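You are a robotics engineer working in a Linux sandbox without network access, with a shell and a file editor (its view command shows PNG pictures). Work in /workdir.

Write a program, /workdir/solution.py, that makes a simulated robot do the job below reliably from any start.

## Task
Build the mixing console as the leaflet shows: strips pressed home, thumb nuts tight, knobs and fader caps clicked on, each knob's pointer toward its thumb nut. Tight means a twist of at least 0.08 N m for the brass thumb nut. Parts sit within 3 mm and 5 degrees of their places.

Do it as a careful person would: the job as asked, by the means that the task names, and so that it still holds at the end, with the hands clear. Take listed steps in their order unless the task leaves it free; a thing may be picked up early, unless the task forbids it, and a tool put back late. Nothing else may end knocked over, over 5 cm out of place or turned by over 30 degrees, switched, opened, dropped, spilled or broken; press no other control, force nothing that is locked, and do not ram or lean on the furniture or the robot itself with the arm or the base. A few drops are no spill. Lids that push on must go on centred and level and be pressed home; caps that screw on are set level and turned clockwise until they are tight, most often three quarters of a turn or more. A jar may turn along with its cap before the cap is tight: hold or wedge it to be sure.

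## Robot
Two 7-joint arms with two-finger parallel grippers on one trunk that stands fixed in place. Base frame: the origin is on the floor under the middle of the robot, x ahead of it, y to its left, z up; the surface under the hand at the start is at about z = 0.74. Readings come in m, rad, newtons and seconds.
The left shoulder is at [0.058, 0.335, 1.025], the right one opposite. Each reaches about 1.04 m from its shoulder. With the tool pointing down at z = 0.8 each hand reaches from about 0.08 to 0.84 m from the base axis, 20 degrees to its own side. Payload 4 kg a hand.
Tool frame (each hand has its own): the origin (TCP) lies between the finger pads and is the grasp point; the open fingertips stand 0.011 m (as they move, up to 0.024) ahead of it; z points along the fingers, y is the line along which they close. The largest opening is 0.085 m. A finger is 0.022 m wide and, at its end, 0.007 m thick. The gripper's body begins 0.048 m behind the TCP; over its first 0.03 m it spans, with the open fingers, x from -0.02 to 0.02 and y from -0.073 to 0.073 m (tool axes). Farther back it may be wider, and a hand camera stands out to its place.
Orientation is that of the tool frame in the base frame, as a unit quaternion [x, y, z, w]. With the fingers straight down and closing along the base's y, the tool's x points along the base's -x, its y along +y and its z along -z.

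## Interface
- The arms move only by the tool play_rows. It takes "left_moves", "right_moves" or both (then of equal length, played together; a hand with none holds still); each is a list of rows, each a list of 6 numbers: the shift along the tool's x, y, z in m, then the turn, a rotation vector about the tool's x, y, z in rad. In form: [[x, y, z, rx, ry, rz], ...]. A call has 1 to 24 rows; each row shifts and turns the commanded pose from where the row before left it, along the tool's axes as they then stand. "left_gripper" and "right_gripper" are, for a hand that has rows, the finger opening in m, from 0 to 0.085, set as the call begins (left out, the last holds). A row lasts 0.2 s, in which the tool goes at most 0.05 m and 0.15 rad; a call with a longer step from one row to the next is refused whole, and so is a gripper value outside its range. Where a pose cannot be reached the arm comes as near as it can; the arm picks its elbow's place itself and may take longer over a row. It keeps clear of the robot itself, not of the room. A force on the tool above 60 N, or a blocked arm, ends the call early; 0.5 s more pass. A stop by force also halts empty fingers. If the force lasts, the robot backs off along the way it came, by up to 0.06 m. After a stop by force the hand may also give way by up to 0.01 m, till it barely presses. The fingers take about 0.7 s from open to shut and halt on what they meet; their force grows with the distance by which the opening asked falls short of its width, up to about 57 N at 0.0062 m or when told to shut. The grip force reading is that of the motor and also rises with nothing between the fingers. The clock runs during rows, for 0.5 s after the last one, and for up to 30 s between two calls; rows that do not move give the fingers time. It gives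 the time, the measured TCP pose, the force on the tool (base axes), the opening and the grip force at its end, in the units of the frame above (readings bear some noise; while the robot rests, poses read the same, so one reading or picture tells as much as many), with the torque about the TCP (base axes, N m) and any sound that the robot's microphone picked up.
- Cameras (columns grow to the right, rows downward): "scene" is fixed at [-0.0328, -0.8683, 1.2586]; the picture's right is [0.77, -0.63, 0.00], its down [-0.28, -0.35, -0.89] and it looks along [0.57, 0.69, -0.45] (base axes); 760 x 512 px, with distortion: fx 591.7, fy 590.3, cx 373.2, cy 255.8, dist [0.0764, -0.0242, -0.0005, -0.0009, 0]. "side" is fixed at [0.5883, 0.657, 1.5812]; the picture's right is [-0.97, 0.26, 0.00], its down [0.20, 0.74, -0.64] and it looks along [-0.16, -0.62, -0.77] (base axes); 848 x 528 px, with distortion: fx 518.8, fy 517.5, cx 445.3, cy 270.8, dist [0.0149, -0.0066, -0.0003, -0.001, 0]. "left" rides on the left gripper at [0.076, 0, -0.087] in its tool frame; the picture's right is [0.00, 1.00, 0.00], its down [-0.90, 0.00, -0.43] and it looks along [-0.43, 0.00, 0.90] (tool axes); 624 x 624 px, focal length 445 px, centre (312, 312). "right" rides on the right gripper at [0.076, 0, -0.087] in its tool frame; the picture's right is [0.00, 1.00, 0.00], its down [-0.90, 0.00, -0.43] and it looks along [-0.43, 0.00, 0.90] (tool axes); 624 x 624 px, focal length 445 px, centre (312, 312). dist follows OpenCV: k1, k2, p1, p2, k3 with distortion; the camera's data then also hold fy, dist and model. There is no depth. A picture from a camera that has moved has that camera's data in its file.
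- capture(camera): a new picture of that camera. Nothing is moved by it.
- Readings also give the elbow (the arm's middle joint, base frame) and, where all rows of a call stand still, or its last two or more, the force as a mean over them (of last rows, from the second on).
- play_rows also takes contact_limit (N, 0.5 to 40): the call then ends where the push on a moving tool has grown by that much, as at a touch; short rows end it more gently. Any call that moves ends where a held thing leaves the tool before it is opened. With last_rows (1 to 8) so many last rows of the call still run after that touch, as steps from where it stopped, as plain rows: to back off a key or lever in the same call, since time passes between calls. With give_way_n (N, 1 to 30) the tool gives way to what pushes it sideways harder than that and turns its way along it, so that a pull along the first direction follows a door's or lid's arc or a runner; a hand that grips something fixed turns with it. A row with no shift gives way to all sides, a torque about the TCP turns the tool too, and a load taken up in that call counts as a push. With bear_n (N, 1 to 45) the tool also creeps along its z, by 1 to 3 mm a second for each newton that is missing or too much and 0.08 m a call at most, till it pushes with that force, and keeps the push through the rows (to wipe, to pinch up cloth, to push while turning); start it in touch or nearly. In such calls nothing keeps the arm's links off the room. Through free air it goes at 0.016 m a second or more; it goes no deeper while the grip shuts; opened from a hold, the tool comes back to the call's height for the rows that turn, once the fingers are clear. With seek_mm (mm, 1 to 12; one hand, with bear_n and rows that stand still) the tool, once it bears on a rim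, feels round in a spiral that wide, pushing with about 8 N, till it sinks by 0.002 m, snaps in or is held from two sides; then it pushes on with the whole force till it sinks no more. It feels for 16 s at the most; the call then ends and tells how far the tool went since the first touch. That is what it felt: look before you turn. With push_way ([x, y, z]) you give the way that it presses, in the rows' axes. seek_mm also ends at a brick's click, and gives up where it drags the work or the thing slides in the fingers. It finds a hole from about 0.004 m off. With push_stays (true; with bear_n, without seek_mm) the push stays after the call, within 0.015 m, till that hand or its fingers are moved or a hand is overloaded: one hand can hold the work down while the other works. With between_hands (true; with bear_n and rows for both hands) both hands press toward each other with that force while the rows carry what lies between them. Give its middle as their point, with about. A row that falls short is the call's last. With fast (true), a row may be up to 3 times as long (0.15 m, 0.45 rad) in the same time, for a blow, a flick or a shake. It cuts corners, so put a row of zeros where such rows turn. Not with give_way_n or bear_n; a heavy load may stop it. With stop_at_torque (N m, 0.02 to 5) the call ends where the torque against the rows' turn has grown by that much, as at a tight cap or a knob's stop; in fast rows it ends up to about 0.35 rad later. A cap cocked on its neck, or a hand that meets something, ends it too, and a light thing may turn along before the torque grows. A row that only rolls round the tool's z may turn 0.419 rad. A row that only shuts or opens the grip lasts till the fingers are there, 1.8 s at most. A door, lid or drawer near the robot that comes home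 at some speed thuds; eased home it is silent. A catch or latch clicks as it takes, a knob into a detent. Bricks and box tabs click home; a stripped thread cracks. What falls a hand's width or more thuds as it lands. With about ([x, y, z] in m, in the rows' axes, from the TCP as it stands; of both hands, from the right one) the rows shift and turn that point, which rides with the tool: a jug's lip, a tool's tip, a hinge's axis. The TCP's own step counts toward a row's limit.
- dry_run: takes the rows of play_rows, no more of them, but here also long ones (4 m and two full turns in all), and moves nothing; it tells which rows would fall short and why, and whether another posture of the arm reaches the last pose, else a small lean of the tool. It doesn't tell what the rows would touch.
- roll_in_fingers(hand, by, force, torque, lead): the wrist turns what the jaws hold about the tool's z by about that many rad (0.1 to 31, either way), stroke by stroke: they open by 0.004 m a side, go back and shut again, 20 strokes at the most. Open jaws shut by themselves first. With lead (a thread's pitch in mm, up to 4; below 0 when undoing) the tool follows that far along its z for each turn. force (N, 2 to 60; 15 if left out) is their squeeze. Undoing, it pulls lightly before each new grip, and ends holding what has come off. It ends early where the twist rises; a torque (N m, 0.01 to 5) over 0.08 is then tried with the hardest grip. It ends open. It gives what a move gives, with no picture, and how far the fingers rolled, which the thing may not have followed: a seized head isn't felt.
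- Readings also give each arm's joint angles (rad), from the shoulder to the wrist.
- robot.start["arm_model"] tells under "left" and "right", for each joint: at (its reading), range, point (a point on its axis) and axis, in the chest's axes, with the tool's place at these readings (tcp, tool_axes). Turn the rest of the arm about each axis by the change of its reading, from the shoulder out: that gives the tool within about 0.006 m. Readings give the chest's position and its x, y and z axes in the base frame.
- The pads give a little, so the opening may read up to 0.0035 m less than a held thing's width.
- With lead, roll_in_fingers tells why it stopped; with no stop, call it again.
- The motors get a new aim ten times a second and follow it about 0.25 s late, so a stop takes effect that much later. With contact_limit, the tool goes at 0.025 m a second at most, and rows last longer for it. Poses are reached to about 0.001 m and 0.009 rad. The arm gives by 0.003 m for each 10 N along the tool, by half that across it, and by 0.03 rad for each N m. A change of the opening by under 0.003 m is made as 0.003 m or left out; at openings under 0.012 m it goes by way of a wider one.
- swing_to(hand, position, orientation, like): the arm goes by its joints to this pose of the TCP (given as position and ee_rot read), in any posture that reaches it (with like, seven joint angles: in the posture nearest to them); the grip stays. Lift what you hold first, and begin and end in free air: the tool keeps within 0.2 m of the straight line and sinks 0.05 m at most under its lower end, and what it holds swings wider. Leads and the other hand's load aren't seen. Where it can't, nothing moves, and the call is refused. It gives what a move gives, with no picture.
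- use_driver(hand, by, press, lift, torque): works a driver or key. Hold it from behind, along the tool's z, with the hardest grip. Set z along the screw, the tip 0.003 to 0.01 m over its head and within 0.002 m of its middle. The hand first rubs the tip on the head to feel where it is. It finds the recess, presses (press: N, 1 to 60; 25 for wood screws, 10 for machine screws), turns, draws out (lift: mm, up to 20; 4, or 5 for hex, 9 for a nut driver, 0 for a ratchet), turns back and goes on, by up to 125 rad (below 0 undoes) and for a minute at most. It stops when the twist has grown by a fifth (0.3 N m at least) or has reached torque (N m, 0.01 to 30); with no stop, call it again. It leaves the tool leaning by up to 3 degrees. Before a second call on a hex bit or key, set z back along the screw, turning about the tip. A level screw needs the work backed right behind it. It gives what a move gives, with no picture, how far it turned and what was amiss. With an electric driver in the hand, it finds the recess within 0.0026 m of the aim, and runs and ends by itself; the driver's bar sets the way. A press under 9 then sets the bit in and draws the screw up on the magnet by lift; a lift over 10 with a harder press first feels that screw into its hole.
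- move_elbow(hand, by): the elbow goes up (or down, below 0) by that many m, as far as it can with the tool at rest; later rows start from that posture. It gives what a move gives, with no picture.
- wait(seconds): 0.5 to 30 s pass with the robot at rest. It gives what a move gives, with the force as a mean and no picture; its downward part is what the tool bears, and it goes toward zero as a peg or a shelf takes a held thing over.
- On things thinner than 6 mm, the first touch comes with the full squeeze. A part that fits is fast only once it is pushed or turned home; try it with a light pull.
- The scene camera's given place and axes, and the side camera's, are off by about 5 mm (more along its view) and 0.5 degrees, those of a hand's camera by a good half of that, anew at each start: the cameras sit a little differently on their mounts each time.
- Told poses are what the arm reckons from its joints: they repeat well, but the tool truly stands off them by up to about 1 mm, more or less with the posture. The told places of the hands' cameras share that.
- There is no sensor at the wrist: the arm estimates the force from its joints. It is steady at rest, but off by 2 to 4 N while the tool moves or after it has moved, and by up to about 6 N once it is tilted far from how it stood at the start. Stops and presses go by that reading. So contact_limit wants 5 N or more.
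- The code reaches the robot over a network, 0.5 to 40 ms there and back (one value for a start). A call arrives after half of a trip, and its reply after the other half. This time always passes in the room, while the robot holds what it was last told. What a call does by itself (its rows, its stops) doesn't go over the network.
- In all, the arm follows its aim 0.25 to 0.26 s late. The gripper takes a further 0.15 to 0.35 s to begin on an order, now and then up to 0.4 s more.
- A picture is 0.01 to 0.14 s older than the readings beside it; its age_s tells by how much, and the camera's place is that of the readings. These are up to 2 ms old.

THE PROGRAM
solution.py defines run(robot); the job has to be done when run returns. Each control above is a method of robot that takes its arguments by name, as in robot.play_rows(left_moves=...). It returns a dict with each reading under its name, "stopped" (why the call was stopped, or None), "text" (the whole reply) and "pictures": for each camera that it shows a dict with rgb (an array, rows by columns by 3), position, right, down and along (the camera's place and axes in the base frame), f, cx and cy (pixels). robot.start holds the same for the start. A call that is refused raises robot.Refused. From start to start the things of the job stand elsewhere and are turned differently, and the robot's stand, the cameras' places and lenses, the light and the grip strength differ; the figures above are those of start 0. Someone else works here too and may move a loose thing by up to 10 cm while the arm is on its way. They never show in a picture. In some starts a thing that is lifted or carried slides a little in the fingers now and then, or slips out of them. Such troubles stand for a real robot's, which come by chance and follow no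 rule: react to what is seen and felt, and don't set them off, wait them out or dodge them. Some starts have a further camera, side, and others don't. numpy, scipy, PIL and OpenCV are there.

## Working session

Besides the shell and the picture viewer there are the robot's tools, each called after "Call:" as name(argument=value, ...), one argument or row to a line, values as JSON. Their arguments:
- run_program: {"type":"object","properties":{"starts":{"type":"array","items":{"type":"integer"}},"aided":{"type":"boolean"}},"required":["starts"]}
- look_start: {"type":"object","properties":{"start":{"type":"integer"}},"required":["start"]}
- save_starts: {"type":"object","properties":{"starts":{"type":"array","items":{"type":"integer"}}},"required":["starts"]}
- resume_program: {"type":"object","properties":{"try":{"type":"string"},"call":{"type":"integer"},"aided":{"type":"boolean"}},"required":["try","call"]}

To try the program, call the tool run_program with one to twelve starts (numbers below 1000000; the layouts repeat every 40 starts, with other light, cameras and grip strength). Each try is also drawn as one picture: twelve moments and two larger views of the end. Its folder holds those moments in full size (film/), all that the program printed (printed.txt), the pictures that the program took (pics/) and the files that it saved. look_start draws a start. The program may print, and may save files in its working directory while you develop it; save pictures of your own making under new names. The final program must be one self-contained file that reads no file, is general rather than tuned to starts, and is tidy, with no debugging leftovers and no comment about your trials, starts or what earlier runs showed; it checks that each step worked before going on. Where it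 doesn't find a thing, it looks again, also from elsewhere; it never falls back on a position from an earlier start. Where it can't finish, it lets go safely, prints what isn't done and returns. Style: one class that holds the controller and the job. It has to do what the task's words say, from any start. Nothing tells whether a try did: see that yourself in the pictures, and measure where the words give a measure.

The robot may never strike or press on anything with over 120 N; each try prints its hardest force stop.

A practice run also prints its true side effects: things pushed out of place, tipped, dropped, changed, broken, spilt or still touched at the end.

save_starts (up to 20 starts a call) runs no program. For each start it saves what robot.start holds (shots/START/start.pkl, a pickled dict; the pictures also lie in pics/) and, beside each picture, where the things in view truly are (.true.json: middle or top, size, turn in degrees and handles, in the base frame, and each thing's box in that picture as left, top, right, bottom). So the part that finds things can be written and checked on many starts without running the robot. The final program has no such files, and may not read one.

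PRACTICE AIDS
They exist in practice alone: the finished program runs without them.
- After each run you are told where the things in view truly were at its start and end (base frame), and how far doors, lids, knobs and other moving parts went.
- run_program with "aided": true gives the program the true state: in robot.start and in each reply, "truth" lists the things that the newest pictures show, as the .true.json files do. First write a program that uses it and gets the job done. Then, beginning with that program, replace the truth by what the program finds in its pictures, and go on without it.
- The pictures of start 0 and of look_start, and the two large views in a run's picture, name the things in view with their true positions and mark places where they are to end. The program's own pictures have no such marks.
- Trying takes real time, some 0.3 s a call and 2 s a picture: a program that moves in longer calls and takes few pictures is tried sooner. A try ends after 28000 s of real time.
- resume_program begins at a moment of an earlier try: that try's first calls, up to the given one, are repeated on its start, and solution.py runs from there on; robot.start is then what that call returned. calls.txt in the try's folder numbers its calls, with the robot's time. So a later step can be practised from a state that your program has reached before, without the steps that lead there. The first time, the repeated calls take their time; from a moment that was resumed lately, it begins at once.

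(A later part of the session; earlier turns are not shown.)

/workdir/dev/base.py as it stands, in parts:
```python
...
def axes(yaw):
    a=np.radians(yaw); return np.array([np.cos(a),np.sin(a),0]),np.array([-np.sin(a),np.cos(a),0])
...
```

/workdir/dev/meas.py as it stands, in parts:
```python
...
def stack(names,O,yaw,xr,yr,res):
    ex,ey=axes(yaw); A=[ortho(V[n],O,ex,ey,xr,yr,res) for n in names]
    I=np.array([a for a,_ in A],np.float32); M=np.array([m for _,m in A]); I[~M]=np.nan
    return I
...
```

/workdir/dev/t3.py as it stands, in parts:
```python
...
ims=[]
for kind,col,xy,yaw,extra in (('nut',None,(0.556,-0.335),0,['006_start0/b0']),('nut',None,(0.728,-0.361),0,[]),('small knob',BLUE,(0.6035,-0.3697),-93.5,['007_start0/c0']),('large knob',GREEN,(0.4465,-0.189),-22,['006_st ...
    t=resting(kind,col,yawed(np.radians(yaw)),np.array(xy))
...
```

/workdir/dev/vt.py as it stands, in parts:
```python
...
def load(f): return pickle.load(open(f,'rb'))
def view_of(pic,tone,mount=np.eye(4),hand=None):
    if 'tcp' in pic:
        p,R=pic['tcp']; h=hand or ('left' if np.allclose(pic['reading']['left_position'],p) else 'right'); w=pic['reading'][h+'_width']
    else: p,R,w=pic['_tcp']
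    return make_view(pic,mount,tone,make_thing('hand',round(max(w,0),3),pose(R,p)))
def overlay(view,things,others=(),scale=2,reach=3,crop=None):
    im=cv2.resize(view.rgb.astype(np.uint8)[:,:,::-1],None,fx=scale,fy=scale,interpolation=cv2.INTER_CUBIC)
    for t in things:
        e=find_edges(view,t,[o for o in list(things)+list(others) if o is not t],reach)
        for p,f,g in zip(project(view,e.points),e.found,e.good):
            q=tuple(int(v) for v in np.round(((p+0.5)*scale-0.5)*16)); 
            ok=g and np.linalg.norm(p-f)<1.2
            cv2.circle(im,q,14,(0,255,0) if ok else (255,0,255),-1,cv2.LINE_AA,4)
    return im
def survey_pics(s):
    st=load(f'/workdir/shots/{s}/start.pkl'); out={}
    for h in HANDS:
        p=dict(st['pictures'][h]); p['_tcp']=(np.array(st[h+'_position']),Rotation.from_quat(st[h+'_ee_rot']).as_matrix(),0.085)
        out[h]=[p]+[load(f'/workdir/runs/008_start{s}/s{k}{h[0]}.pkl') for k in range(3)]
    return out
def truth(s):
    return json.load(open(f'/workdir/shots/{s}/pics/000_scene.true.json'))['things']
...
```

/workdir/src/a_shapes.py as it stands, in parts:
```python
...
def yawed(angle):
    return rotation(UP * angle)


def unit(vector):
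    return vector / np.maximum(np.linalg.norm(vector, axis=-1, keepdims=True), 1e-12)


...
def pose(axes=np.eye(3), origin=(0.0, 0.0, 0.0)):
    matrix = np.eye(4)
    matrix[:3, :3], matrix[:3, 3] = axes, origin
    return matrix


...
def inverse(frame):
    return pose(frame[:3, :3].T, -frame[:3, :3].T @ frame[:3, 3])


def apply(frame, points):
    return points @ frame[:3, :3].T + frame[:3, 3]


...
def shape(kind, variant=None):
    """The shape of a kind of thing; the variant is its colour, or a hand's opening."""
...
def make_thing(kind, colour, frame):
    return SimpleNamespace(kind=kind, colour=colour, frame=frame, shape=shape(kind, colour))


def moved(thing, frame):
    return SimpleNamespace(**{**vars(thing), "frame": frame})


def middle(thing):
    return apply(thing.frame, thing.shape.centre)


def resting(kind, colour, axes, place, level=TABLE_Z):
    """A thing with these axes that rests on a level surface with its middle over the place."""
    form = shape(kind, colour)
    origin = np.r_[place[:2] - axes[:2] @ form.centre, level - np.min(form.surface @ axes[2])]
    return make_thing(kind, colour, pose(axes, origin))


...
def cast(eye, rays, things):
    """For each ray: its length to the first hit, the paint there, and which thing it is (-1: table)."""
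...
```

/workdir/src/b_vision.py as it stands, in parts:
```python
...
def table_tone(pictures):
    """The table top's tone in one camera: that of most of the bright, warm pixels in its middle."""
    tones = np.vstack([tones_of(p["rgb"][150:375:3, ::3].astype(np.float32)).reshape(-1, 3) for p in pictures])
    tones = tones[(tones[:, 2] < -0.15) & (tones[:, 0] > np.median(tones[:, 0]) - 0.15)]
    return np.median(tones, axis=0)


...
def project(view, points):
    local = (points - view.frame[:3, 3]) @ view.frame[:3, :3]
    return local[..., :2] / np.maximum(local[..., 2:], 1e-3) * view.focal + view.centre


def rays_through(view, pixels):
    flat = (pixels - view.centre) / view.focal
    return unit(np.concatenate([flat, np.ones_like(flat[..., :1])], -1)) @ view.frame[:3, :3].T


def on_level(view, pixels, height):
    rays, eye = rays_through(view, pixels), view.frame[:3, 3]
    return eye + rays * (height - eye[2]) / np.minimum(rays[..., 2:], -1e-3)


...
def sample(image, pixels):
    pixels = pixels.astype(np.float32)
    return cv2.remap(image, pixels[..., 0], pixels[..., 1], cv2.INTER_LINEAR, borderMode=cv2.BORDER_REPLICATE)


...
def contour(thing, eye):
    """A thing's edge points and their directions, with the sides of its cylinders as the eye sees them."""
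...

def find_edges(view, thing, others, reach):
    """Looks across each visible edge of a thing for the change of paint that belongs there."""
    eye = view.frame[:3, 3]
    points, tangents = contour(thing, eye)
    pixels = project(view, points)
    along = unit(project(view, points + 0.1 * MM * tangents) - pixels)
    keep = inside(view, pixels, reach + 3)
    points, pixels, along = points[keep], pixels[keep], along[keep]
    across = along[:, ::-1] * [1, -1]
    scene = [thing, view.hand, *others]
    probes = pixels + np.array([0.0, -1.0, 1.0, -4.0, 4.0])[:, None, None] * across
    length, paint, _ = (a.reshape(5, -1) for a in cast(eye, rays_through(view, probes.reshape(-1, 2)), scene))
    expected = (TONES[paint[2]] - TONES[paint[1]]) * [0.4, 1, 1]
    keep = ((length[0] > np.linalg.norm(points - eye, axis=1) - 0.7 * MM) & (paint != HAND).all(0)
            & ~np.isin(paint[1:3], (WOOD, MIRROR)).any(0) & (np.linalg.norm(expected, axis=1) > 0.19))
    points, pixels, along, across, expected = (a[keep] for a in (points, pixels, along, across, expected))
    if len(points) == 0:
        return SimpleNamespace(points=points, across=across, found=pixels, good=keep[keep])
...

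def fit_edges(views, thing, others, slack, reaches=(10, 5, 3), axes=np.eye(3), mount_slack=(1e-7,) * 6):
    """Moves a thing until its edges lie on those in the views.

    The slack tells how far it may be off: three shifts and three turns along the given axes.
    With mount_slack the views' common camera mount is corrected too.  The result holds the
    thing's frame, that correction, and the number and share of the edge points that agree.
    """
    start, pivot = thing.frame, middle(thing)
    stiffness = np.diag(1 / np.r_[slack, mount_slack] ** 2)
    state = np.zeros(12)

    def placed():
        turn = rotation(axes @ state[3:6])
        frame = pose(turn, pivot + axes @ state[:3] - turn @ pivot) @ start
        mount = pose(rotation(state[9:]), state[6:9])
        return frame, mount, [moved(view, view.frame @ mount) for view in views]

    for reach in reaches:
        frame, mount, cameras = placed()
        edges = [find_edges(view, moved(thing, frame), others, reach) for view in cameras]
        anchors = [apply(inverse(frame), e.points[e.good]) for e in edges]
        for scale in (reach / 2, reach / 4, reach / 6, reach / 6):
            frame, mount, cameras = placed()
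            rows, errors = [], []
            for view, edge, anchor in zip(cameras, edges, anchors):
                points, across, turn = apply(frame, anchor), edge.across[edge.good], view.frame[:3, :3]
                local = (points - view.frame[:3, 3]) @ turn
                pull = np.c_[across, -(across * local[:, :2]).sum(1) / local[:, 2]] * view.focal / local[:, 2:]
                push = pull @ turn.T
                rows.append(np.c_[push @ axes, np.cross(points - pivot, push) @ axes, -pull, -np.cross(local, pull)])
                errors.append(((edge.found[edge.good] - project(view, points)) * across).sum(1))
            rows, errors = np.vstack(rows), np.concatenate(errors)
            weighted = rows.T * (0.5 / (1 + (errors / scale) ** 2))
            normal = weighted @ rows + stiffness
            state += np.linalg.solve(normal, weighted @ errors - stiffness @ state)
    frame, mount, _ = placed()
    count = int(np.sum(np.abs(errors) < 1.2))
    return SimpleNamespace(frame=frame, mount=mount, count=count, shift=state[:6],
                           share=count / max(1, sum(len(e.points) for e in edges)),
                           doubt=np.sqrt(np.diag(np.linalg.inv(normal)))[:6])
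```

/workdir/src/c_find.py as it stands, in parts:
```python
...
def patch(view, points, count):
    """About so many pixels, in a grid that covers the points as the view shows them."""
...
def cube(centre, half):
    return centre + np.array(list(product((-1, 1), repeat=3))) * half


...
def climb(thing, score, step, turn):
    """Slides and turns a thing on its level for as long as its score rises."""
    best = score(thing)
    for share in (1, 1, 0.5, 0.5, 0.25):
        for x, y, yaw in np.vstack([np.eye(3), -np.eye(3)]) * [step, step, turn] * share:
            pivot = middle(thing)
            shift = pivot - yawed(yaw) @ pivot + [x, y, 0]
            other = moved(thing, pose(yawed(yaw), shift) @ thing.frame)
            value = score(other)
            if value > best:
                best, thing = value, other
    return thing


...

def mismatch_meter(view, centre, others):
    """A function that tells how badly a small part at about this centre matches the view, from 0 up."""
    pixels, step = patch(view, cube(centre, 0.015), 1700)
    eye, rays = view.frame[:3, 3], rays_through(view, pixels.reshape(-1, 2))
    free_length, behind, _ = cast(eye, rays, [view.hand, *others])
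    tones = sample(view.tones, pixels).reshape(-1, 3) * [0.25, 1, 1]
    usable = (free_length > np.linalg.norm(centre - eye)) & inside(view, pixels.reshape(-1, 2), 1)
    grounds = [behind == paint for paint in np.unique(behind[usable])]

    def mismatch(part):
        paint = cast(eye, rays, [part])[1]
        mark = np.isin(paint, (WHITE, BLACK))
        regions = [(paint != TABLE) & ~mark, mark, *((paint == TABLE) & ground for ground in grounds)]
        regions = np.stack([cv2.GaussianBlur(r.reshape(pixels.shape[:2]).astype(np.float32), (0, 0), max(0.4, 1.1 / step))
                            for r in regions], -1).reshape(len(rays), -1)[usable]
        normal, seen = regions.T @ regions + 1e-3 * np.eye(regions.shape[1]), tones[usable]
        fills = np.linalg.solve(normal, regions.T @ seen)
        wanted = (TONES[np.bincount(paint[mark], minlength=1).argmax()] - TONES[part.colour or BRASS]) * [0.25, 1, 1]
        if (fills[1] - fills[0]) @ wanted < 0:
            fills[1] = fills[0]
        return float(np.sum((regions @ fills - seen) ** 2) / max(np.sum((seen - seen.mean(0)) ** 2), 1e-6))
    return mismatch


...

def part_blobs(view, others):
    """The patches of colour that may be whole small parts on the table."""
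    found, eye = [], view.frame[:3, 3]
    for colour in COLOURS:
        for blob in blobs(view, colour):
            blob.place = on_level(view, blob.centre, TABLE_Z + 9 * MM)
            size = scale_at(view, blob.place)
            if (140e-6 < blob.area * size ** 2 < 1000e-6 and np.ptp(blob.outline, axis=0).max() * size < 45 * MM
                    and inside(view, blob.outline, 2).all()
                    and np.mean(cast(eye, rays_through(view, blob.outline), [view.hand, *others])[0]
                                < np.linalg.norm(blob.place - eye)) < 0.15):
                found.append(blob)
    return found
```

View /workdir/dev/m.png

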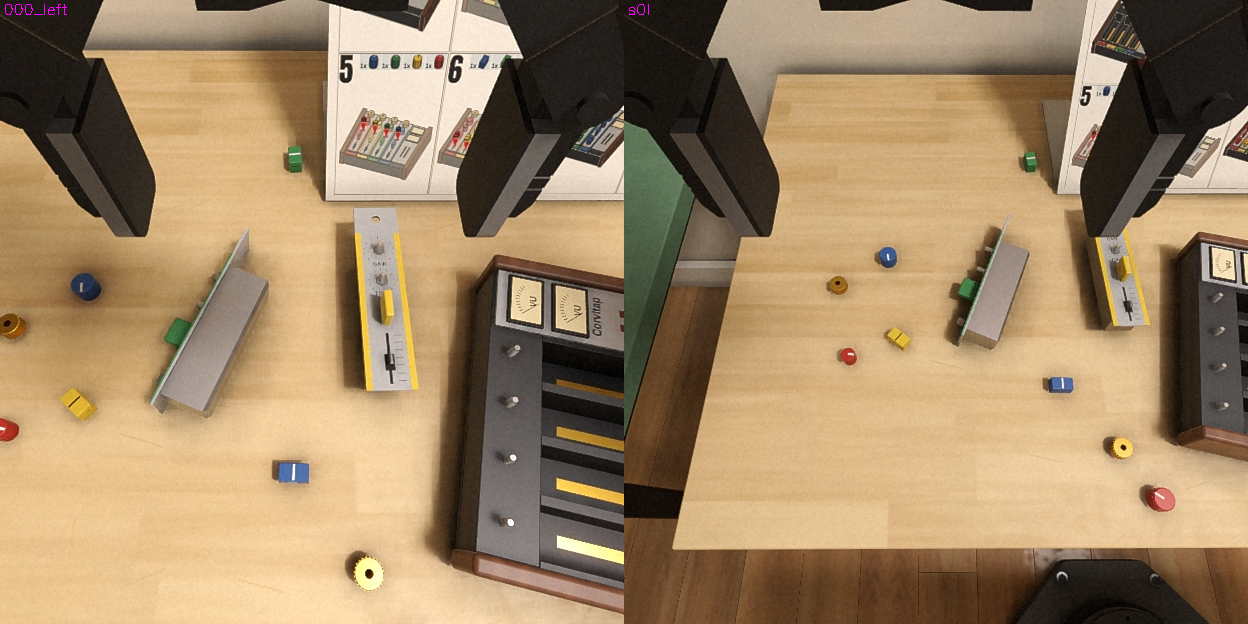

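```bash
cd /workdir; python3 - <<'EOF'
s=open('src/c_find.py').read()
i=s.index('def mismatch_meter'); j=s.index('def part_blobs')
s=s[:i]+'''def mismatch_meter(view, centre, others, half=0.015):
    """A function that tells how badly a small part at about this centre matches the view, from 0 up."""
    pixels, step = patch(view, cube(centre, [half, half, 0.012]), 1700 * half / 0.015)
    eye, rays = view.frame[:3, 3], rays_through(view, pixels.reshape(-1, 2))
    free_length, behind, _ = cast(eye, rays, [view.hand, *others])
    tones = sample(view.tones, pixels).reshape(-1, 3) * [0.3, 1, 1]
    usable = free_length > np.linalg.norm(centre - eye)
    grounds = [behind == paint for paint in np.unique(behind[usable])]
    seen = tones[usable]

    def mismatch(part):
        length, paint, owner = cast(eye, rays, [part])
        mark = np.isin(paint, (WHITE, BLACK))
        height = (eye + rays * length[:, None] - middle(part)) @ part.frame[:3, 2]
        face = np.abs(height) > part.shape.half[2] - 0.8 * MM
        regions = [(owner == 0) & ~mark & ~face, (owner == 0) & ~mark & face, mark, *((owner < 0) & g for g in grounds)]
        regions = np.stack(regions, -1).reshape(*pixels.shape[:2], -1).astype(np.float32)
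        regions = cv2.GaussianBlur(regions, (0, 0), max(0.4, 1.1 / step)).reshape(len(rays), -1)[usable]
        fills = np.linalg.solve(regions.T @ regions + 1e-3 * np.eye(regions.shape[1]), regions.T @ seen)
        if (fills[2] - fills[1]) @ mark_contrast(part) < 0:
            fills[2] = fills[1]
        body = regions[:, :2].sum(0) @ fills[:2] / max(regions[:, :2].sum(), 1e-6)
        off_colour = np.abs(body - TONES[part.colour or BRASS])[1:] @ ([0.6, 0.1] if part.colour in (None, YELLOW) else [0.1, 0.1])
        return float(np.sum((regions @ fills - seen) ** 2) / max(np.sum((seen - seen.mean(0)) ** 2), 1e-6) + off_colour)
    return mismatch


def mark_contrast(part):
    return unit(TONES[BLACK if part.colour in (None, YELLOW) else WHITE] - TONES[part.colour or BRASS])


def aim_pointer(view, knob):
    """The knob, turned about its axis to where the view shows its pointer."""
    form, turns = PARTS[knob.kind], np.radians(np.arange(0, 360, 3))
    line = np.array([[side, form.width * share, form.height + 0.3] for side in (0, -2.2, 2.2)
                     for share in np.linspace(0.15, 0.38, 7)]) * MM
    points = np.array([apply(knob.frame @ pose(yawed(turn)), line) for turn in turns])
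    marked = (sample(view.tones, project(view, points)) @ mark_contrast(knob)).reshape(len(turns), 3, -1)
    ridge = np.mean(marked[:, 0] - 0.5 * marked[:, 1:].mean(1) - 0.5 * marked[:, 1:].max(1), axis=1)
    return moved(knob, knob.frame @ pose(yawed(turns[ridge.argmax()])))


def part_guesses(view, colour, pixel, others):
    """For each kind of small part: how badly it matches the view round a pixel at best, and in which pose."""
    guesses = {}
    mismatch = mismatch_meter(view, on_level(view, pixel, TABLE_Z + 9 * MM), others)
    for kind in PARTS:
        if kind == "nut" and colour != YELLOW:
            continue
        yaws = np.radians(range(0, 180, 15) if kind == "cap" else [0])
        place = on_level(view, pixel, TABLE_Z + PARTS[kind].height * MM / 2)
        parts = [resting(kind, None if kind == "nut" else colour, yawed(yaw), place) for yaw in yaws]
        part = climb(min(parts, key=mismatch), lambda other: -mismatch(other), 0.8 * MM, 0.1 if kind == "cap" else 0)
        part = aim_pointer(view, part) if "knob" in kind else part
        guesses[kind] = mismatch(part), part
    return guesses


'''+s[j:]
s=s.replace('''        for x, y, yaw in np.vstack([np.eye(3), -np.eye(3)]) * [step, step, turn] * share:
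''','''        for x, y, yaw in np.kron(np.diag([step, step, turn])[:3 if turn else 2], [[share], [-share]]):
''')
open('src/c_find.py','w').write(s)
EOF
cat > dev/t7.py <<'EOF'
exec(open('/workdir/dev/vt.py').read())
for s in map(int,sys.argv[1:]):
    P=survey_pics(s); V=[]; T=truth(s)
    for h in HANDS:
        tone=table_tone(P[h]); V+=[view_of(p,tone) for p in P[h]]
    K=[make_thing(*k) for k in load(f'dev/known{s}.pkl')]
    t0=time.time(); B=[b for v in V for b in part_blobs(v,K)]
    groups=[]
    for b in B:
        for g in groups:
            if g[0].colour==b.colour and np.linalg.norm(g[0].place-b.place)<0.016: g.append(b); break
        else: groups.append([b])
    print('start',s,len(B),len(groups)); got=[]; worst=0; Y=[]
    for g in groups:
        G=[part_guesses(b.view,b.colour,b.centre,K) for b in g]
        sc={k:np.mean([x[k][0] for x in G]) for k in G[0]}; k=min(sc,key=sc.get)
        t=min(T,key=lambda t:np.linalg.norm(t['centre']-g[0].place)); name=t['name'] if np.linalg.norm(t['centre']-g[0].place)<0.015 else '-'
        yaws=[int((np.degrees(np.arctan2(x[k][1].frame[1,0],x[k][1].frame[0,0]))-(t['yaw'] if name!='-' else 0)+180)%360-180) for x in G]
        v=np.sort(list(sc.values())); got.append((k,g[0].colour))
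        wrong=[min(x,key=lambda k:x[k][0])!=k for x in G]
        if 'knob' in name: Y+=yaws
        if v[0]>0.2 or v[1]-v[0]<0.05 or (name!='-' and not all(w in name for w in k.split())) or any(wrong) or ('knob' in name and max(map(abs,yaws))>15):
            print('  ',COLOURS[g[0].colour][:3],g[0].place[:2].round(2),k,'|',name,'|',np.round(list(sc.values()),2),yaws,sum(wrong))
    print('  %.1fs'%(time.time()-t0),len(set(got)),'yaw err med',np.median(np.abs(Y)))
EOF
python3 dev/t7.py 0 1 2 3 4 5 6 7 8 9 10 11
```

```text
start 0 46 16
  4.0s 13 yaw err med 2.0
start 1 53 16
  4.5s 13 yaw err med 3.0
start 2 39 16
   yel [0.41 0.21] cap | - | [0.43 0.34 0.49 0.23] [47, 40] 0
   yel [ 0.7  -0.21] large knob | large yellow knob | [0.15 0.12 0.27 0.24] [13, -2, 1, 7] 1
  3.3s 13 yaw err med 4.0
start 3 42 16
  3.3s 13 yaw err med 2.0
start 4 38 16
   yel [0.38 0.21] nut | brass thumb nut | [0.24 0.32 0.4  0.42] [51] 0
  3.1s 13 yaw err med 2.0
start 5 43 16
  3.4s 13 yaw err med 2.0
start 6 43 16
   yel [ 0.32 -0.34] nut | brass thumb nut | [0.07 0.11 0.29 0.35] [44] 0
  3.4s 13 yaw err med 1.5
start 7 35 15
   gre [0.64 0.14] cap | - | [0.4  0.45 0.21] [4, 4, 105] 1
  3.0s 12 yaw err med 2.0
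start 8 42 16
   yel [ 0.78 -0.39] large knob | large yellow knob | [0.14 0.1  0.27 0.25] [2, 2, 5] 0
  3.3s 13 yaw err med 1.0
start 9 42 16
  3.3s 13 yaw err med 3.0
start 10 51 16
   red [0.58 0.49] large knob | large red knob | [0.09 0.21 0.29] [-1, -5, 0] 1
   blu [0.79 0.25] large knob | large blue knob | [0.11 0.15 0.2 ] [8, 8, 1, 1] 0
   gre [ 0.68 -0.38] large knob | large green knob | [0.21 0.29 0.36] [128, -1, 5, -7] 1
  3.9s 13 yaw err med 4.0
start 11 40 16
  3.2s 13 yaw err med 2.0
```

```bash
cd /workdir; python3 - <<'EOF'
s=open('src/b_vision.py').read()
s=s.replace('''def find_edges(view, thing, others, reach):
    """Looks across each visible edge of a thing for the change of paint that belongs there."""
    eye = view.frame[:3, 3]
    points, tangents = contour(thing, eye)
''','''def find_edges(view, group, others, reach):
    """Looks across each visible edge of some things for the change of paint that belongs there."""
    eye = view.frame[:3, 3]
    points, tangents = (np.vstack(a) for a in zip(*(contour(thing, eye) for thing in group)))
''')
s=s.replace("scene = [thing, view.hand, *others]","scene = [*group, view.hand, *others]")
s=s.replace('''def fit_edges(views, thing, others, slack, reaches=(10, 5, 3), axes=np.eye(3), mount_slack=(1e-7,) * 6):
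    """Moves a thing until its edges lie on those in the views.

    The slack tells how far it may be off: three shifts and three turns along the given axes.
    With mount_slack the views' common camera mount is corrected too.  The result holds the
    thing's frame, that correction, and the number and share of the edge points that agree.
    """
    start, pivot = thing.frame, middle(thing)
    stiffness = np.diag(1 / np.r_[slack, mount_slack] ** 2)''','''def fit_edges(views, group, others, slack, reaches=(10, 5, 3), axes=np.eye(3), mount_slack=(0,) * 6):
    """Moves a group of things as one until their edges lie on those in the views.

    The slack tells how far it may be off: three shifts and three turns along the given axes.
    With mount_slack the views' common camera mount is corrected too.  The result holds the first
    thing's frame, that correction, and the number and share of the edge points that agree.
    """
    pivot = middle(group[0])
    stiffness = np.diag(1 / (np.r_[slack, mount_slack] + 1e-7) ** 2)''')
s=s.replace("frame = pose(turn, pivot + axes @ state[:3] - turn @ pivot) @ start","motion = pose(turn, pivot + axes @ state[:3] - turn @ pivot)")
s=s.replace("return frame, mount, [moved","return motion, mount, [moved")
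s=s.replace("frame, mount, cameras = placed()","motion, mount, cameras = placed()")
s=s.replace("edges = [find_edges(view, moved(thing, frame), others, reach) for view in cameras]","edges = [find_edges(view, [moved(t, motion @ t.frame) for t in group], others, reach) for view in cameras]")
s=s.replace("apply(inverse(frame), e.points","apply(inverse(motion), e.points").replace("apply(frame, anchor)","apply(motion, anchor)")
s=s.replace("    frame, mount, _ = placed()","    motion, mount, _ = placed()").replace("SimpleNamespace(frame=frame, mount=mount, count","SimpleNamespace(frame=motion @ group[0].frame, mount=mount, count")
open('src/b_vision.py','w').write(s)
s=open('dev/vt.py').read()
s=s.replace("find_edges(view,t,[o","find_edges(view,[t],[o")
open('dev/vt.py','w').write(s)
EOF
cat > dev/t8.py <<'EOF'
exec(open('/workdir/dev/vt.py').read())
tone,mount,fr=load('dev/cal0.pkl')
con=make_thing('console',None,fr)
def seat(c): return pose(origin=np.array([BAY_X[c],STRIP_Y,STRIP_Z])*MM)
for f in ['010_start0/r7','010_start0/n2','011_start0/k1','011_start0/k2','011_start0/n2','011_start0/n4','011_start0/c1','011_start0/c2','012_start0/n2','012_start0/n4','012_start0/c1','012_start0/c2','012_start0/c3']:
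    v=view_of(load('runs/'+f+'.pkl'),tone,mount); t0=time.time()
    S=[make_thing('strip',c,fr@seat(c)) for c in (RED,BLUE)]
    g=fit_edges([v],[con]+S,[],[.003,.003,.001,.003,.003,.01]); t1=time.time()-t0
    S=[make_thing('strip',c,g.frame@seat(c)) for c in (RED,BLUE)]; c2=moved(con,g.frame)
    print(f[:3],f[11:],'all',(g.shift*1000).round(1),g.count,round(g.share,2),'%.2fs'%t1,end=' | ')
    for th,oth in ((c2,S),(S[0],[c2,S[1]]),(S[1],[c2,S[0]])):
        r=fit_edges([v],[th],oth,[.002,.002,0,0,0,.01],(5,3),axes=g.frame[:3,:3]); print((r.shift[[0,1,5]]*1000).round(1),r.count,end=' ')
    print()
    if f=='012_start0/c1': a=overlay(v,[c2]+S,scale=1.3)
    if f=='011_start0/k1': b=overlay(v,[c2]+S,scale=1.3)
cv2.imwrite('dev/m.png',np.hstack([a,b]))
EOF
python3 dev/t8.py
```

```text
010 r7 all [ 0.1 -0.1  0.3  1.8  0.4 -4.6] 863 0.81 0.25s | [-0.1  0.   5.2] 263 [ 0.  -0.5 -1.9] 390 [ 0.  -0.1  0.4] 235 
010 n2 all [ 0.1 -0.1  0.3 -1.1  1.8 -0.4] 298 0.91 0.09s | [-0.   0.   0.9] 135 [-0.  -0.4 -3.2] 155 [0. 0. 0.] 0 
011 k1 all [ 0.3  0.   0.3  1.7  0.7 -4.6] 738 0.85 0.26s | [-0.1 -0.1  1.1] 382 [ 0.  -0.3 -2.3] 170 [ 0.   0.1 -1.1] 199 
011 k2 all [ 0.5 -0.3  0.5  0.6  1.9 -4.6] 934 0.87 0.29s | [-0.1 -0.1  1.8] 417 [-0.  -0.6 -1.8] 234 [ 0.   0.  -1.2] 300 
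011 n2 all [-0.2 -0.1 -0.   0.7  1.7 -1.5] 266 0.85 0.09s | [-0.  0.  1.] 123 [-0.1 -0.3 -4.2] 153 [0. 0. 0.] 0 
011 n4 all [-0.7  0.   0.3 -2.9  0.  -3.5] 761 0.91 0.17s | [-0.2 -0.   2. ] 296 [ 0.  -0.3 -3.2] 316 [-0.  0. -4.] 155 
011 c1 all [ 0.6  0.   0.7  2.4  0.3 -5.4] 456 0.83 0.12s | [-0.2  0.1  6.8] 169 [ 0.  -0.7 -1.7] 270 [-0.1 -0.3 -0.9] 50 
011 c2 all [ 0.4  0.3  1.   4.9 -3.7  2.4] 636 0.88 0.15s | [ 0.   0.1 -0.4] 208 [ 0.  -0.4  1.1] 326 [ 0.1 -0.3 -3. ] 111 
012 n2 all [-0.8  0.3  0.   0.3  1.4  6. ] 255 0.83 0.09s | [0.  0.1 1.8] 130 [-0.1 -0.4 -4.3] 143 [0. 0. 0.] 0 
012 n4 all [-0.8  0.5 -0.2 -0.5  0.9  5.6] 383 0.69 0.20s | [-0.1  0.4  3.8] 194 [-0.  -1.  -4.9] 145 [ 0.  -1.3 -0.4] 116 
012 c1 all [-0.3  0.7  0.9  2.9  0.5  3.6] 443 0.81 0.13s | [-0.2  0.2  6.8] 164 [ 0.  -0.6 -1.7] 261 [-0.2 -0.2 -0. ] 49 
012 c2 all [-0.3  0.8  0.6  3.7  0.5  3.2] 544 0.81 0.14s | [-0.1  0.2  5. ] 202 [ 0.1 -0.5 -2.2] 294 [-0.2 -0.   3.4] 80 
012 c3 all [-0.8 -0.   0.6  4.1 -0.4 11.3] 598 0.79 0.15s | [-0.1  0.2  3.6] 205 [ 0.1 -1.2 -1.3] 293 [-0.  -0.2 -0.7] 124 
```

View /workdir/dev/m.png

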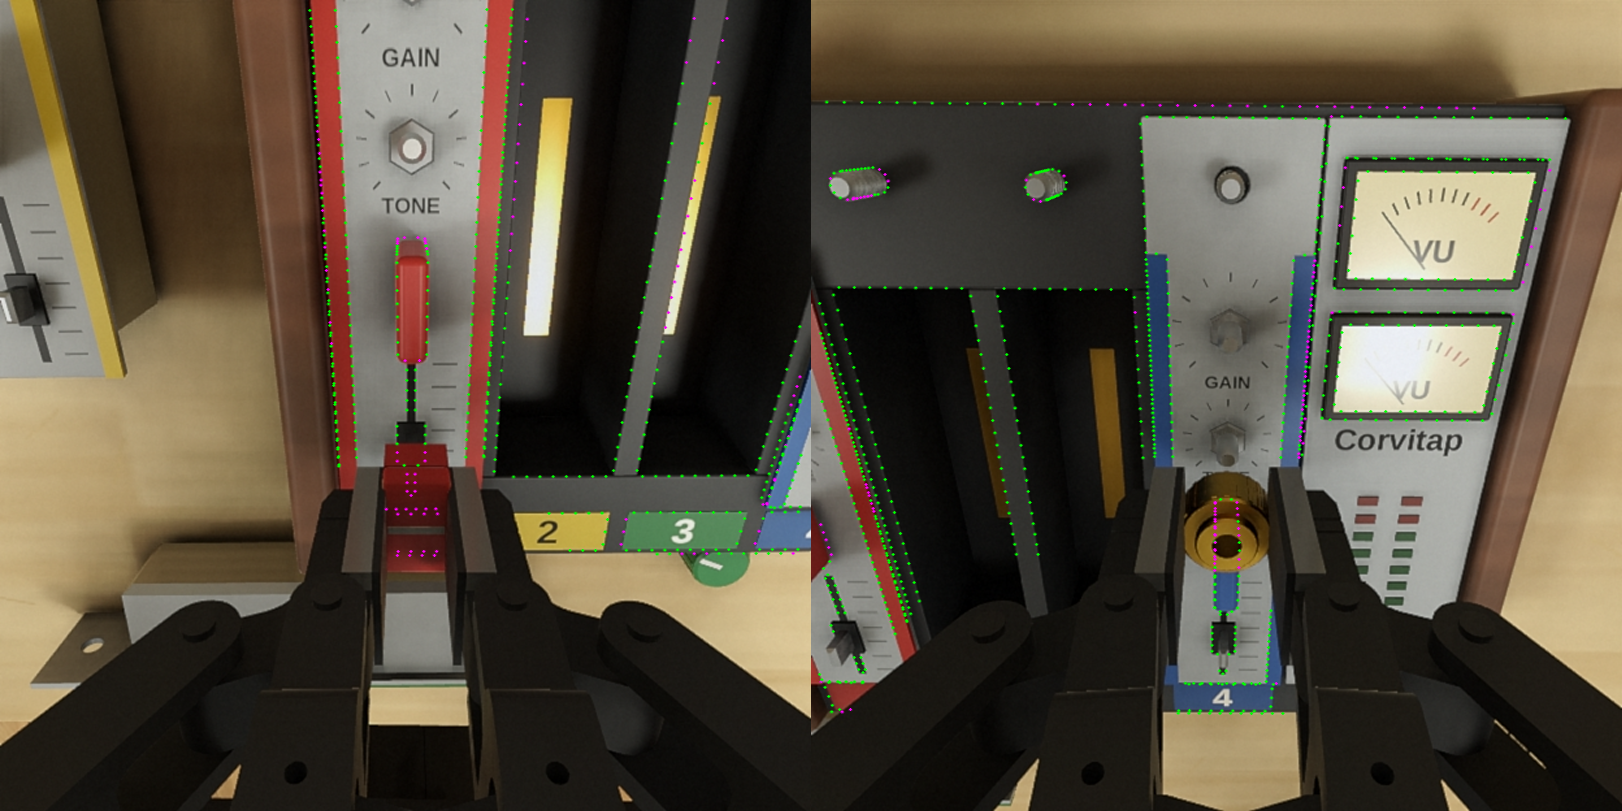

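```bash
cd /workdir; cat > dev/t9.py <<'EOF'
exec(open('/workdir/dev/vt.py').read())
ims=[]
for f,(x,y) in [('011_start0/k1',(320,400)),('012_start0/n1',(320,400)),('012_start0/n2',(320,400)),('012_start0/n4',(320,330)),('006_start0/b0',(320,310)),('006_start0/b1',(320,390)),('011_start0/n4',(320,330)),('006_start0/b2',(320,390))]:
    try: im=cv2.imread('runs/'+f+'.png')[y-75:y+75,x-75:x+75]
    except Exception: im=np.zeros((150,150,3),np.uint8)
    im=cv2.resize(im,None,fx=2.6,fy=2.6,interpolation=cv2.INTER_CUBIC); cv2.putText(im,f,(3,14),0,0.5,(255,0,255),1); ims.append(im)
cv2.imwrite('dev/m.png',np.vstack([np.hstack(ims[:4]),np.hstack(ims[4:])]))
EOF
python3 dev/t9.py
```

```text
(no output)
```

View /workdir/dev/m.png

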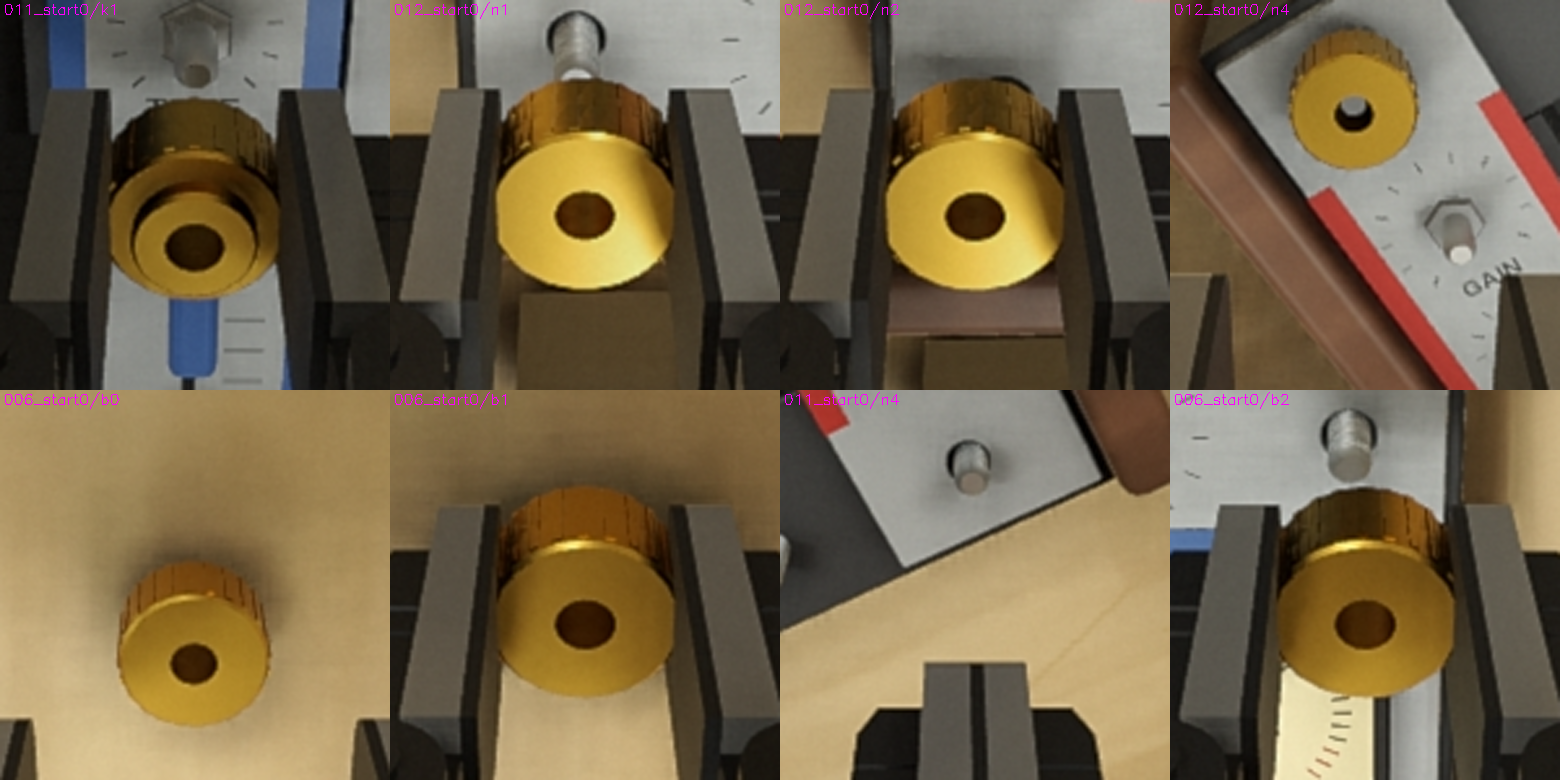

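```bash
cd /workdir; python3 - <<'EOF'
import json,collections,pickle
c=collections.Counter()
for s in range(40):
    for t in json.load(open(f'/workdir/shots/{s}/pics/000_scene.true.json'))['things']:
        c[(t['name'].split()[-1],t['tilt'])]+=1
print(c)
for f in ('n1','n4','k1','k2'):
    d=pickle.load(open(f'runs/011_start0/{f}.pkl','rb'))
    print(f,d['reading']['right_width'],[ (t['centre'],t['tilt']) for t in (d['truth'] or []) if 'nut' in t['name']])
EOF
sed -n '/^def run/,$p' runs/011_start0/solution.py | cut -c1-200 | head -70; grep "##" runs/011_start0/printed.txt | cut -c1-150 | head -40
```

```text
Counter({('knob', 0): 280, ('nut', 0): 160, ('strip', 0): 97, ('strip', 84): 63, ('frame', 0): 40})
n1 0.0 [([0.728, -0.361, 0.747], 0), ([0.608, -0.352, 0.75], 90), ([0.719, 0.194, 0.747], 0), ([0.614, 0.281, 0.747], 0)]
n4 0.0 [([0.728, -0.361, 0.747], 0), ([0.608, -0.352, 0.75], 90), ([0.719, 0.194, 0.747], 0), ([0.614, 0.281, 0.747], 0)]
k1 0.0198 [([0.728, -0.361, 0.747], 0), ([0.6, -0.129, 0.826], 180), ([0.719, 0.194, 0.747], 0), ([0.614, 0.281, 0.747], 0)]
k2 0.0259 [([0.728, -0.361, 0.747], 0), ([0.593, -0.129, 0.804], 91), ([0.719, 0.194, 0.747], 0), ([0.614, 0.281, 0.747], 0)]
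def run(robot):
    b=B(robot); h='right'; b.report=lambda *a:None
    cx,cy=axes(-89.26); C=np.array([0.587,-0.094,0.74])-0.0004*cx
    S=C-0.09*cx+0.0093*cy+0.01*Z; S4=S+0.126*cx
    L=[(4,0),(-4,0),(0,4),(0,-4),(3,0),(-3,0),(0,3),(0,-3),(2,0),(-2,0),(0,2),(0,-2),(0,0)]
    pick(b,h,'nut',[0.556,-0.335],down(np.radians(135)))
    P=S+0.076*cy+(0.043+0.028)*Z; R=down(np.radians(90.74))
    b.goto(h,P+0.06*Z,R); b.goto(h,P+0.025*Z,R,hold=2); b.snap(h,'n1')
    offsets(b,h,'nut',P,R,0.017,L); b.snap(h,'n2')
    # own strokes, fingertips above the cheek
    brief(b,b.still(h,1,0.028),h,'open',P)
    Q=P.copy(); Q[2]=0.8295; b.goto(h,Q,R)
    def roll(a,n,dz=0,**k): return b.call('play_rows',right_moves=[[0,0,dz/n,0,0,a/n]]*n,**k)
    q7=b.last['right_joint angles'][6]; o=roll(0.3,1); sg=np.sign(o['right_joint angles'][6]-q7); brief(b,o,h,'sign',P)
    a=(-sg*2.5-o['right_joint angles'][6])*sg; brief(b,roll(a,13),h,'back',P)
    for k in range(9):
        brief(b,b.still(h,1,0.018),h,'grip',P)
        o=roll(5.0,13,0.0008,stop_at_torque=0.3); brief(b,o,h,'turn',P)
        if k in(0,6): b.snap(h,'n3_%d'%k)
        st=o['stopped']
        brief(b,b.still(h,1,0.028),h,'open',P)
        if st and k>5: break
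        a=(-sg*2.5-b.last['right_joint angles'][6])*sg; brief(b,roll(a,13,-0.0008),h,'back',P)
    brief(b,b.call('roll_in_fingers',hand=h,by=4.0,force=20,torque=0.15,lead=1.0),h,'roll',P)
    p,R=b.pose(h); b.goto(h,p+0.07*Z,R); b.snap(h,'n4')
    # small blue knob on bay 4
    pick(b,h,'zzz',[0.6035,-0.3697],down(np.radians(176.5)))
    P=S4+0.009*cy+(0.043+0.030)*Z; R=down(np.radians(180.74))
    b.goto(h,P+0.06*Z,R); b.goto(h,P+0.025*Z,R,hold=2); b.snap(h,'k1')
    offsets(b,h,'knob',P,R,0.014,L); press(b,h,P,0.002)
    b.still(h,1,0.026); b.goto(h,P+0.05*Z,R); b.snap(h,'k2')
    pick(b,h,'zzz',[0.4123,-0.3737],down(np.radians(67)))
    b.snap(h,'c0')
    P=S-0.067*cy+(0.043+0.030)*Z; R=down(np.radians(180.74))
    b.swing(h,P+0.06*Z,R); b.goto(h,P+0.025*Z,R,hold=2); b.snap(h,'c1')
    offsets(b,h,'cap',P-0.002*Z,R,0.014,L); press(b,h,P,0.002)
    b.still(h,1,0.026); b.goto(h,P+0.05*Z,R); b.snap(h,'c2')
## grip nut [-0.2  0.4 -0.4] F [-1.   0.7 -0.5] Mz -0.05 w 0.0 q7 -0.892 t 143.8 []
## grip nut [0.  0.1 0.4] F [-1.   0.2  1.1] Mz 0.05 w 0.0 q7 -0.866 t 148.9 []
## nut 4 0 [ 4.1 -0.2  7.1] F [0.8 0.2 0.7] Mz 0.02 w 0.0 q7 -2.025 t 159.6 ['stopped in row 9 ( the force on the tool']
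## nut -4 0 [-3.2 -0.1  7.3] F [0. 0. 1.] Mz 0.1 w 0.0 q7 -2.035 t 164.4 ['stopped in row 9 ( the force on the tool']
## nut 0 4 [-0.4  4.2  7.2] F [ 0.1 -0.2  0.7] Mz 0.11 w 0.0 q7 -2.028 t 169.4 ['stopped in row 10 : the force on the too']
## nut 0 -4 [ 0.7 -4.6  7.3] F [-0.4 -1.9  0.7] Mz -0.04 w 0.0 q7 -2.039 t 175.0 ['stopped in row 8 ( the force on the tool']
## nut 3 0 [2.4 0.  7.4] F [0.2 0.3 1.1] Mz 0.12 w 0.0 q7 -2.025 t 181.6 ['stopped in row 9 ( the force on the tool']
## nut -3 0 [-3.5  0.5  7.2] F [-0.1 -1.   0.4] Mz 0.16 w 0.0 q7 -2.03 t 185.4 ['stopped in row 8 ( the force on the tool']
## nut 0 3 [0.5 2.5 7.3] F [ 1.3 -0.   1. ] Mz 0.15 w 0.0 q7 -2.025 t 192.3 ['stopped in row 9 ( the force on the tool']
## nut 0 -3 [-0.1 -3.2  7.4] F [-0.7  1.4  1.9] Mz 0.17 w 0.0 q7 -2.028 t 196.2 ['stopped in row 8 ( the force on the tool']
## nut 2 0 [1.8 0.5 7. ] F [-0.2 -0.9  0.9] Mz 0.23 w 0.0 q7 -2.021 t 200.2 ['stopped in row 10 : the force on the too']
## nut -2 0 [-1.9 -0.3  7.1] F [1.4 0.2 1.4] Mz 0.18 w 0.0 q7 -2.028 t 205.2 ['stopped in row 9 ( the force on the tool']
## nut 0 2 [0.5 2.1 7.2] F [-0.1 -0.3  1.3] Mz 0.15 w 0.0 q7 -2.021 t 209.0 ['stopped in row 8 ( the force on the tool']
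## nut 0 -2 [-0.1 -1.5  7.2] F [ 0.4 -0.6  1.4] Mz 0.18 w 0.0 q7 -2.025 t 213.2 ['stopped in row 10 : the force on the too']
## nut 0 0 [-0.4 -0.   7.1] F [ 1.5 -0.8  1.6] Mz 0.08 w 0.0 q7 -2.026 t 219.8 ['stopped in row 9 ( the force on the tool']
## open [-0.4 -0.   7. ] F [ 1.4 -0.9  1.1] Mz 0.1 w 0.0282 q7 -2.026 t 221.1 []
## sign [ 1.  -0.   7.8] F [-0.2 -0.5 -1. ] Mz 0.08 w 0.0282 q7 -2.246 t 222.6 []
## back [0.4 0.2 8.6] F [ 0.9 -0.4 -0.9] Mz 0.05 w 0.0282 q7 2.22 t 227.8 []
## grip [0.5 0.2 8.3] F [ 1.   0.6 -0.4] Mz 0.07 w 0.0179 q7 2.22 t 228.7 []
## turn [ 0.7 -0.5  6.7] F [-0.2  0.1 -0.4] Mz 0.04 w 0.0179 q7 -2.347 t 234.1 []
## open [ 0.5 -0.4  7.6] F [ 0.2 -0.4 -0.4] Mz -0.05 w 0.0282 q7 -2.347 t 235.3 []
## back [0.8 0.3 9.8] F [-0.2 -0.4 -0.6] Mz 0.09 w 0.0282 q7 2.035 t 241.1 []
## grip [ 0.8 -0.2  8.5] F [ 0.7  0.6 -0.1] Mz 0.12 w 0.0179 q7 2.032 t 242.9 []
## turn [ 0.3 -0.1  7.2] F [-1.2  0.5  1. ] Mz 0.14 w 0.0179 q7 -2.484 t 248.2 []
## open [ 0.2 -0.1  7.3] F [-0.9  0.4  0.8] Mz 0.17 w 0.0282 q7 -2.484 t 249.3 []
## back [0.8 0.4 8.3] F [ 1.  -0.4 -1.2] Mz 0.03 w 0.0282 q7 2.026 t 254.4 []
## grip [0.7 0.2 9.2] F [ 1.2 -0.9 -1. ] Mz 0.07 w 0.0179 q7 2.026 t 255.5 []
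## turn [0.7 0.2 7.2] F [0.3 1.3 1.3] Mz 0.11 w 0.0179 q7 -2.473 t 260.7 []
## open [ 0.5 -0.   7.1] F [0.5 1.4 1.4] Mz 0.07 w 0.0282 q7 -2.471 t 261.9 []
## back [ 1.  -0.4  8.3] F [ 0.4  1.6 -0.5] Mz 0.19 w 0.0282 q7 2.0 t 267.0 []
## grip [ 0.9 -0.4  8.3] F [-0.3  1.5 -0.1] Mz 0.24 w 0.0179 q7 2.0 t 268.1 []
## turn [ 0.1 -0.4  7.5] F [0.2 1.  0.1] Mz -0.03 w 0.0179 q7 -2.496 t 273.4 []
## open [ 0.5 -0.2  7.5] F [ 0.7  1.3 -0.5] Mz 0.02 w 0.0282 q7 -2.496 t 274.5 []
## back [ 0.6 -0.   9.1] F [ 0.6 -1.7  0.2] Mz 0.07 w 0.0282 q7 1.957 t 279.7 []
## grip [ 0.6 -0.   9.1] F [-0.2 -1.4 -0.2] Mz 0.21 w 0.0179 q7 1.957 t 280.8 []
## turn [ 0.1 -0.3  7.8] F [ 1.3 -1.  -1.9] Mz 0.05 w 0.0179 q7 -2.501 t 285.9 []
## open [ 0.5 -0.3  7.4] F [ 1.5  0.1 -1.8] Mz 0.05 w 0.0282 q7 -2.501 t 287.0 []
## back [0.4 0.1 8.8] F [ 0.5  0.9 -0.8] Mz 0.0 w 0.0282 q7 1.962 t 292.2 []
## grip [ 0.4 -0.1  8.7] F [ 0.8  0.3 -0.8] Mz 0.11 w 0.0179 q7 1.962 t 293.1 []
## turn [0.6 0.3 7.3] F [ 1.   0.6 -0.5] Mz 0.05 w 0.0179 q7 -2.501 t 298.4 []
```

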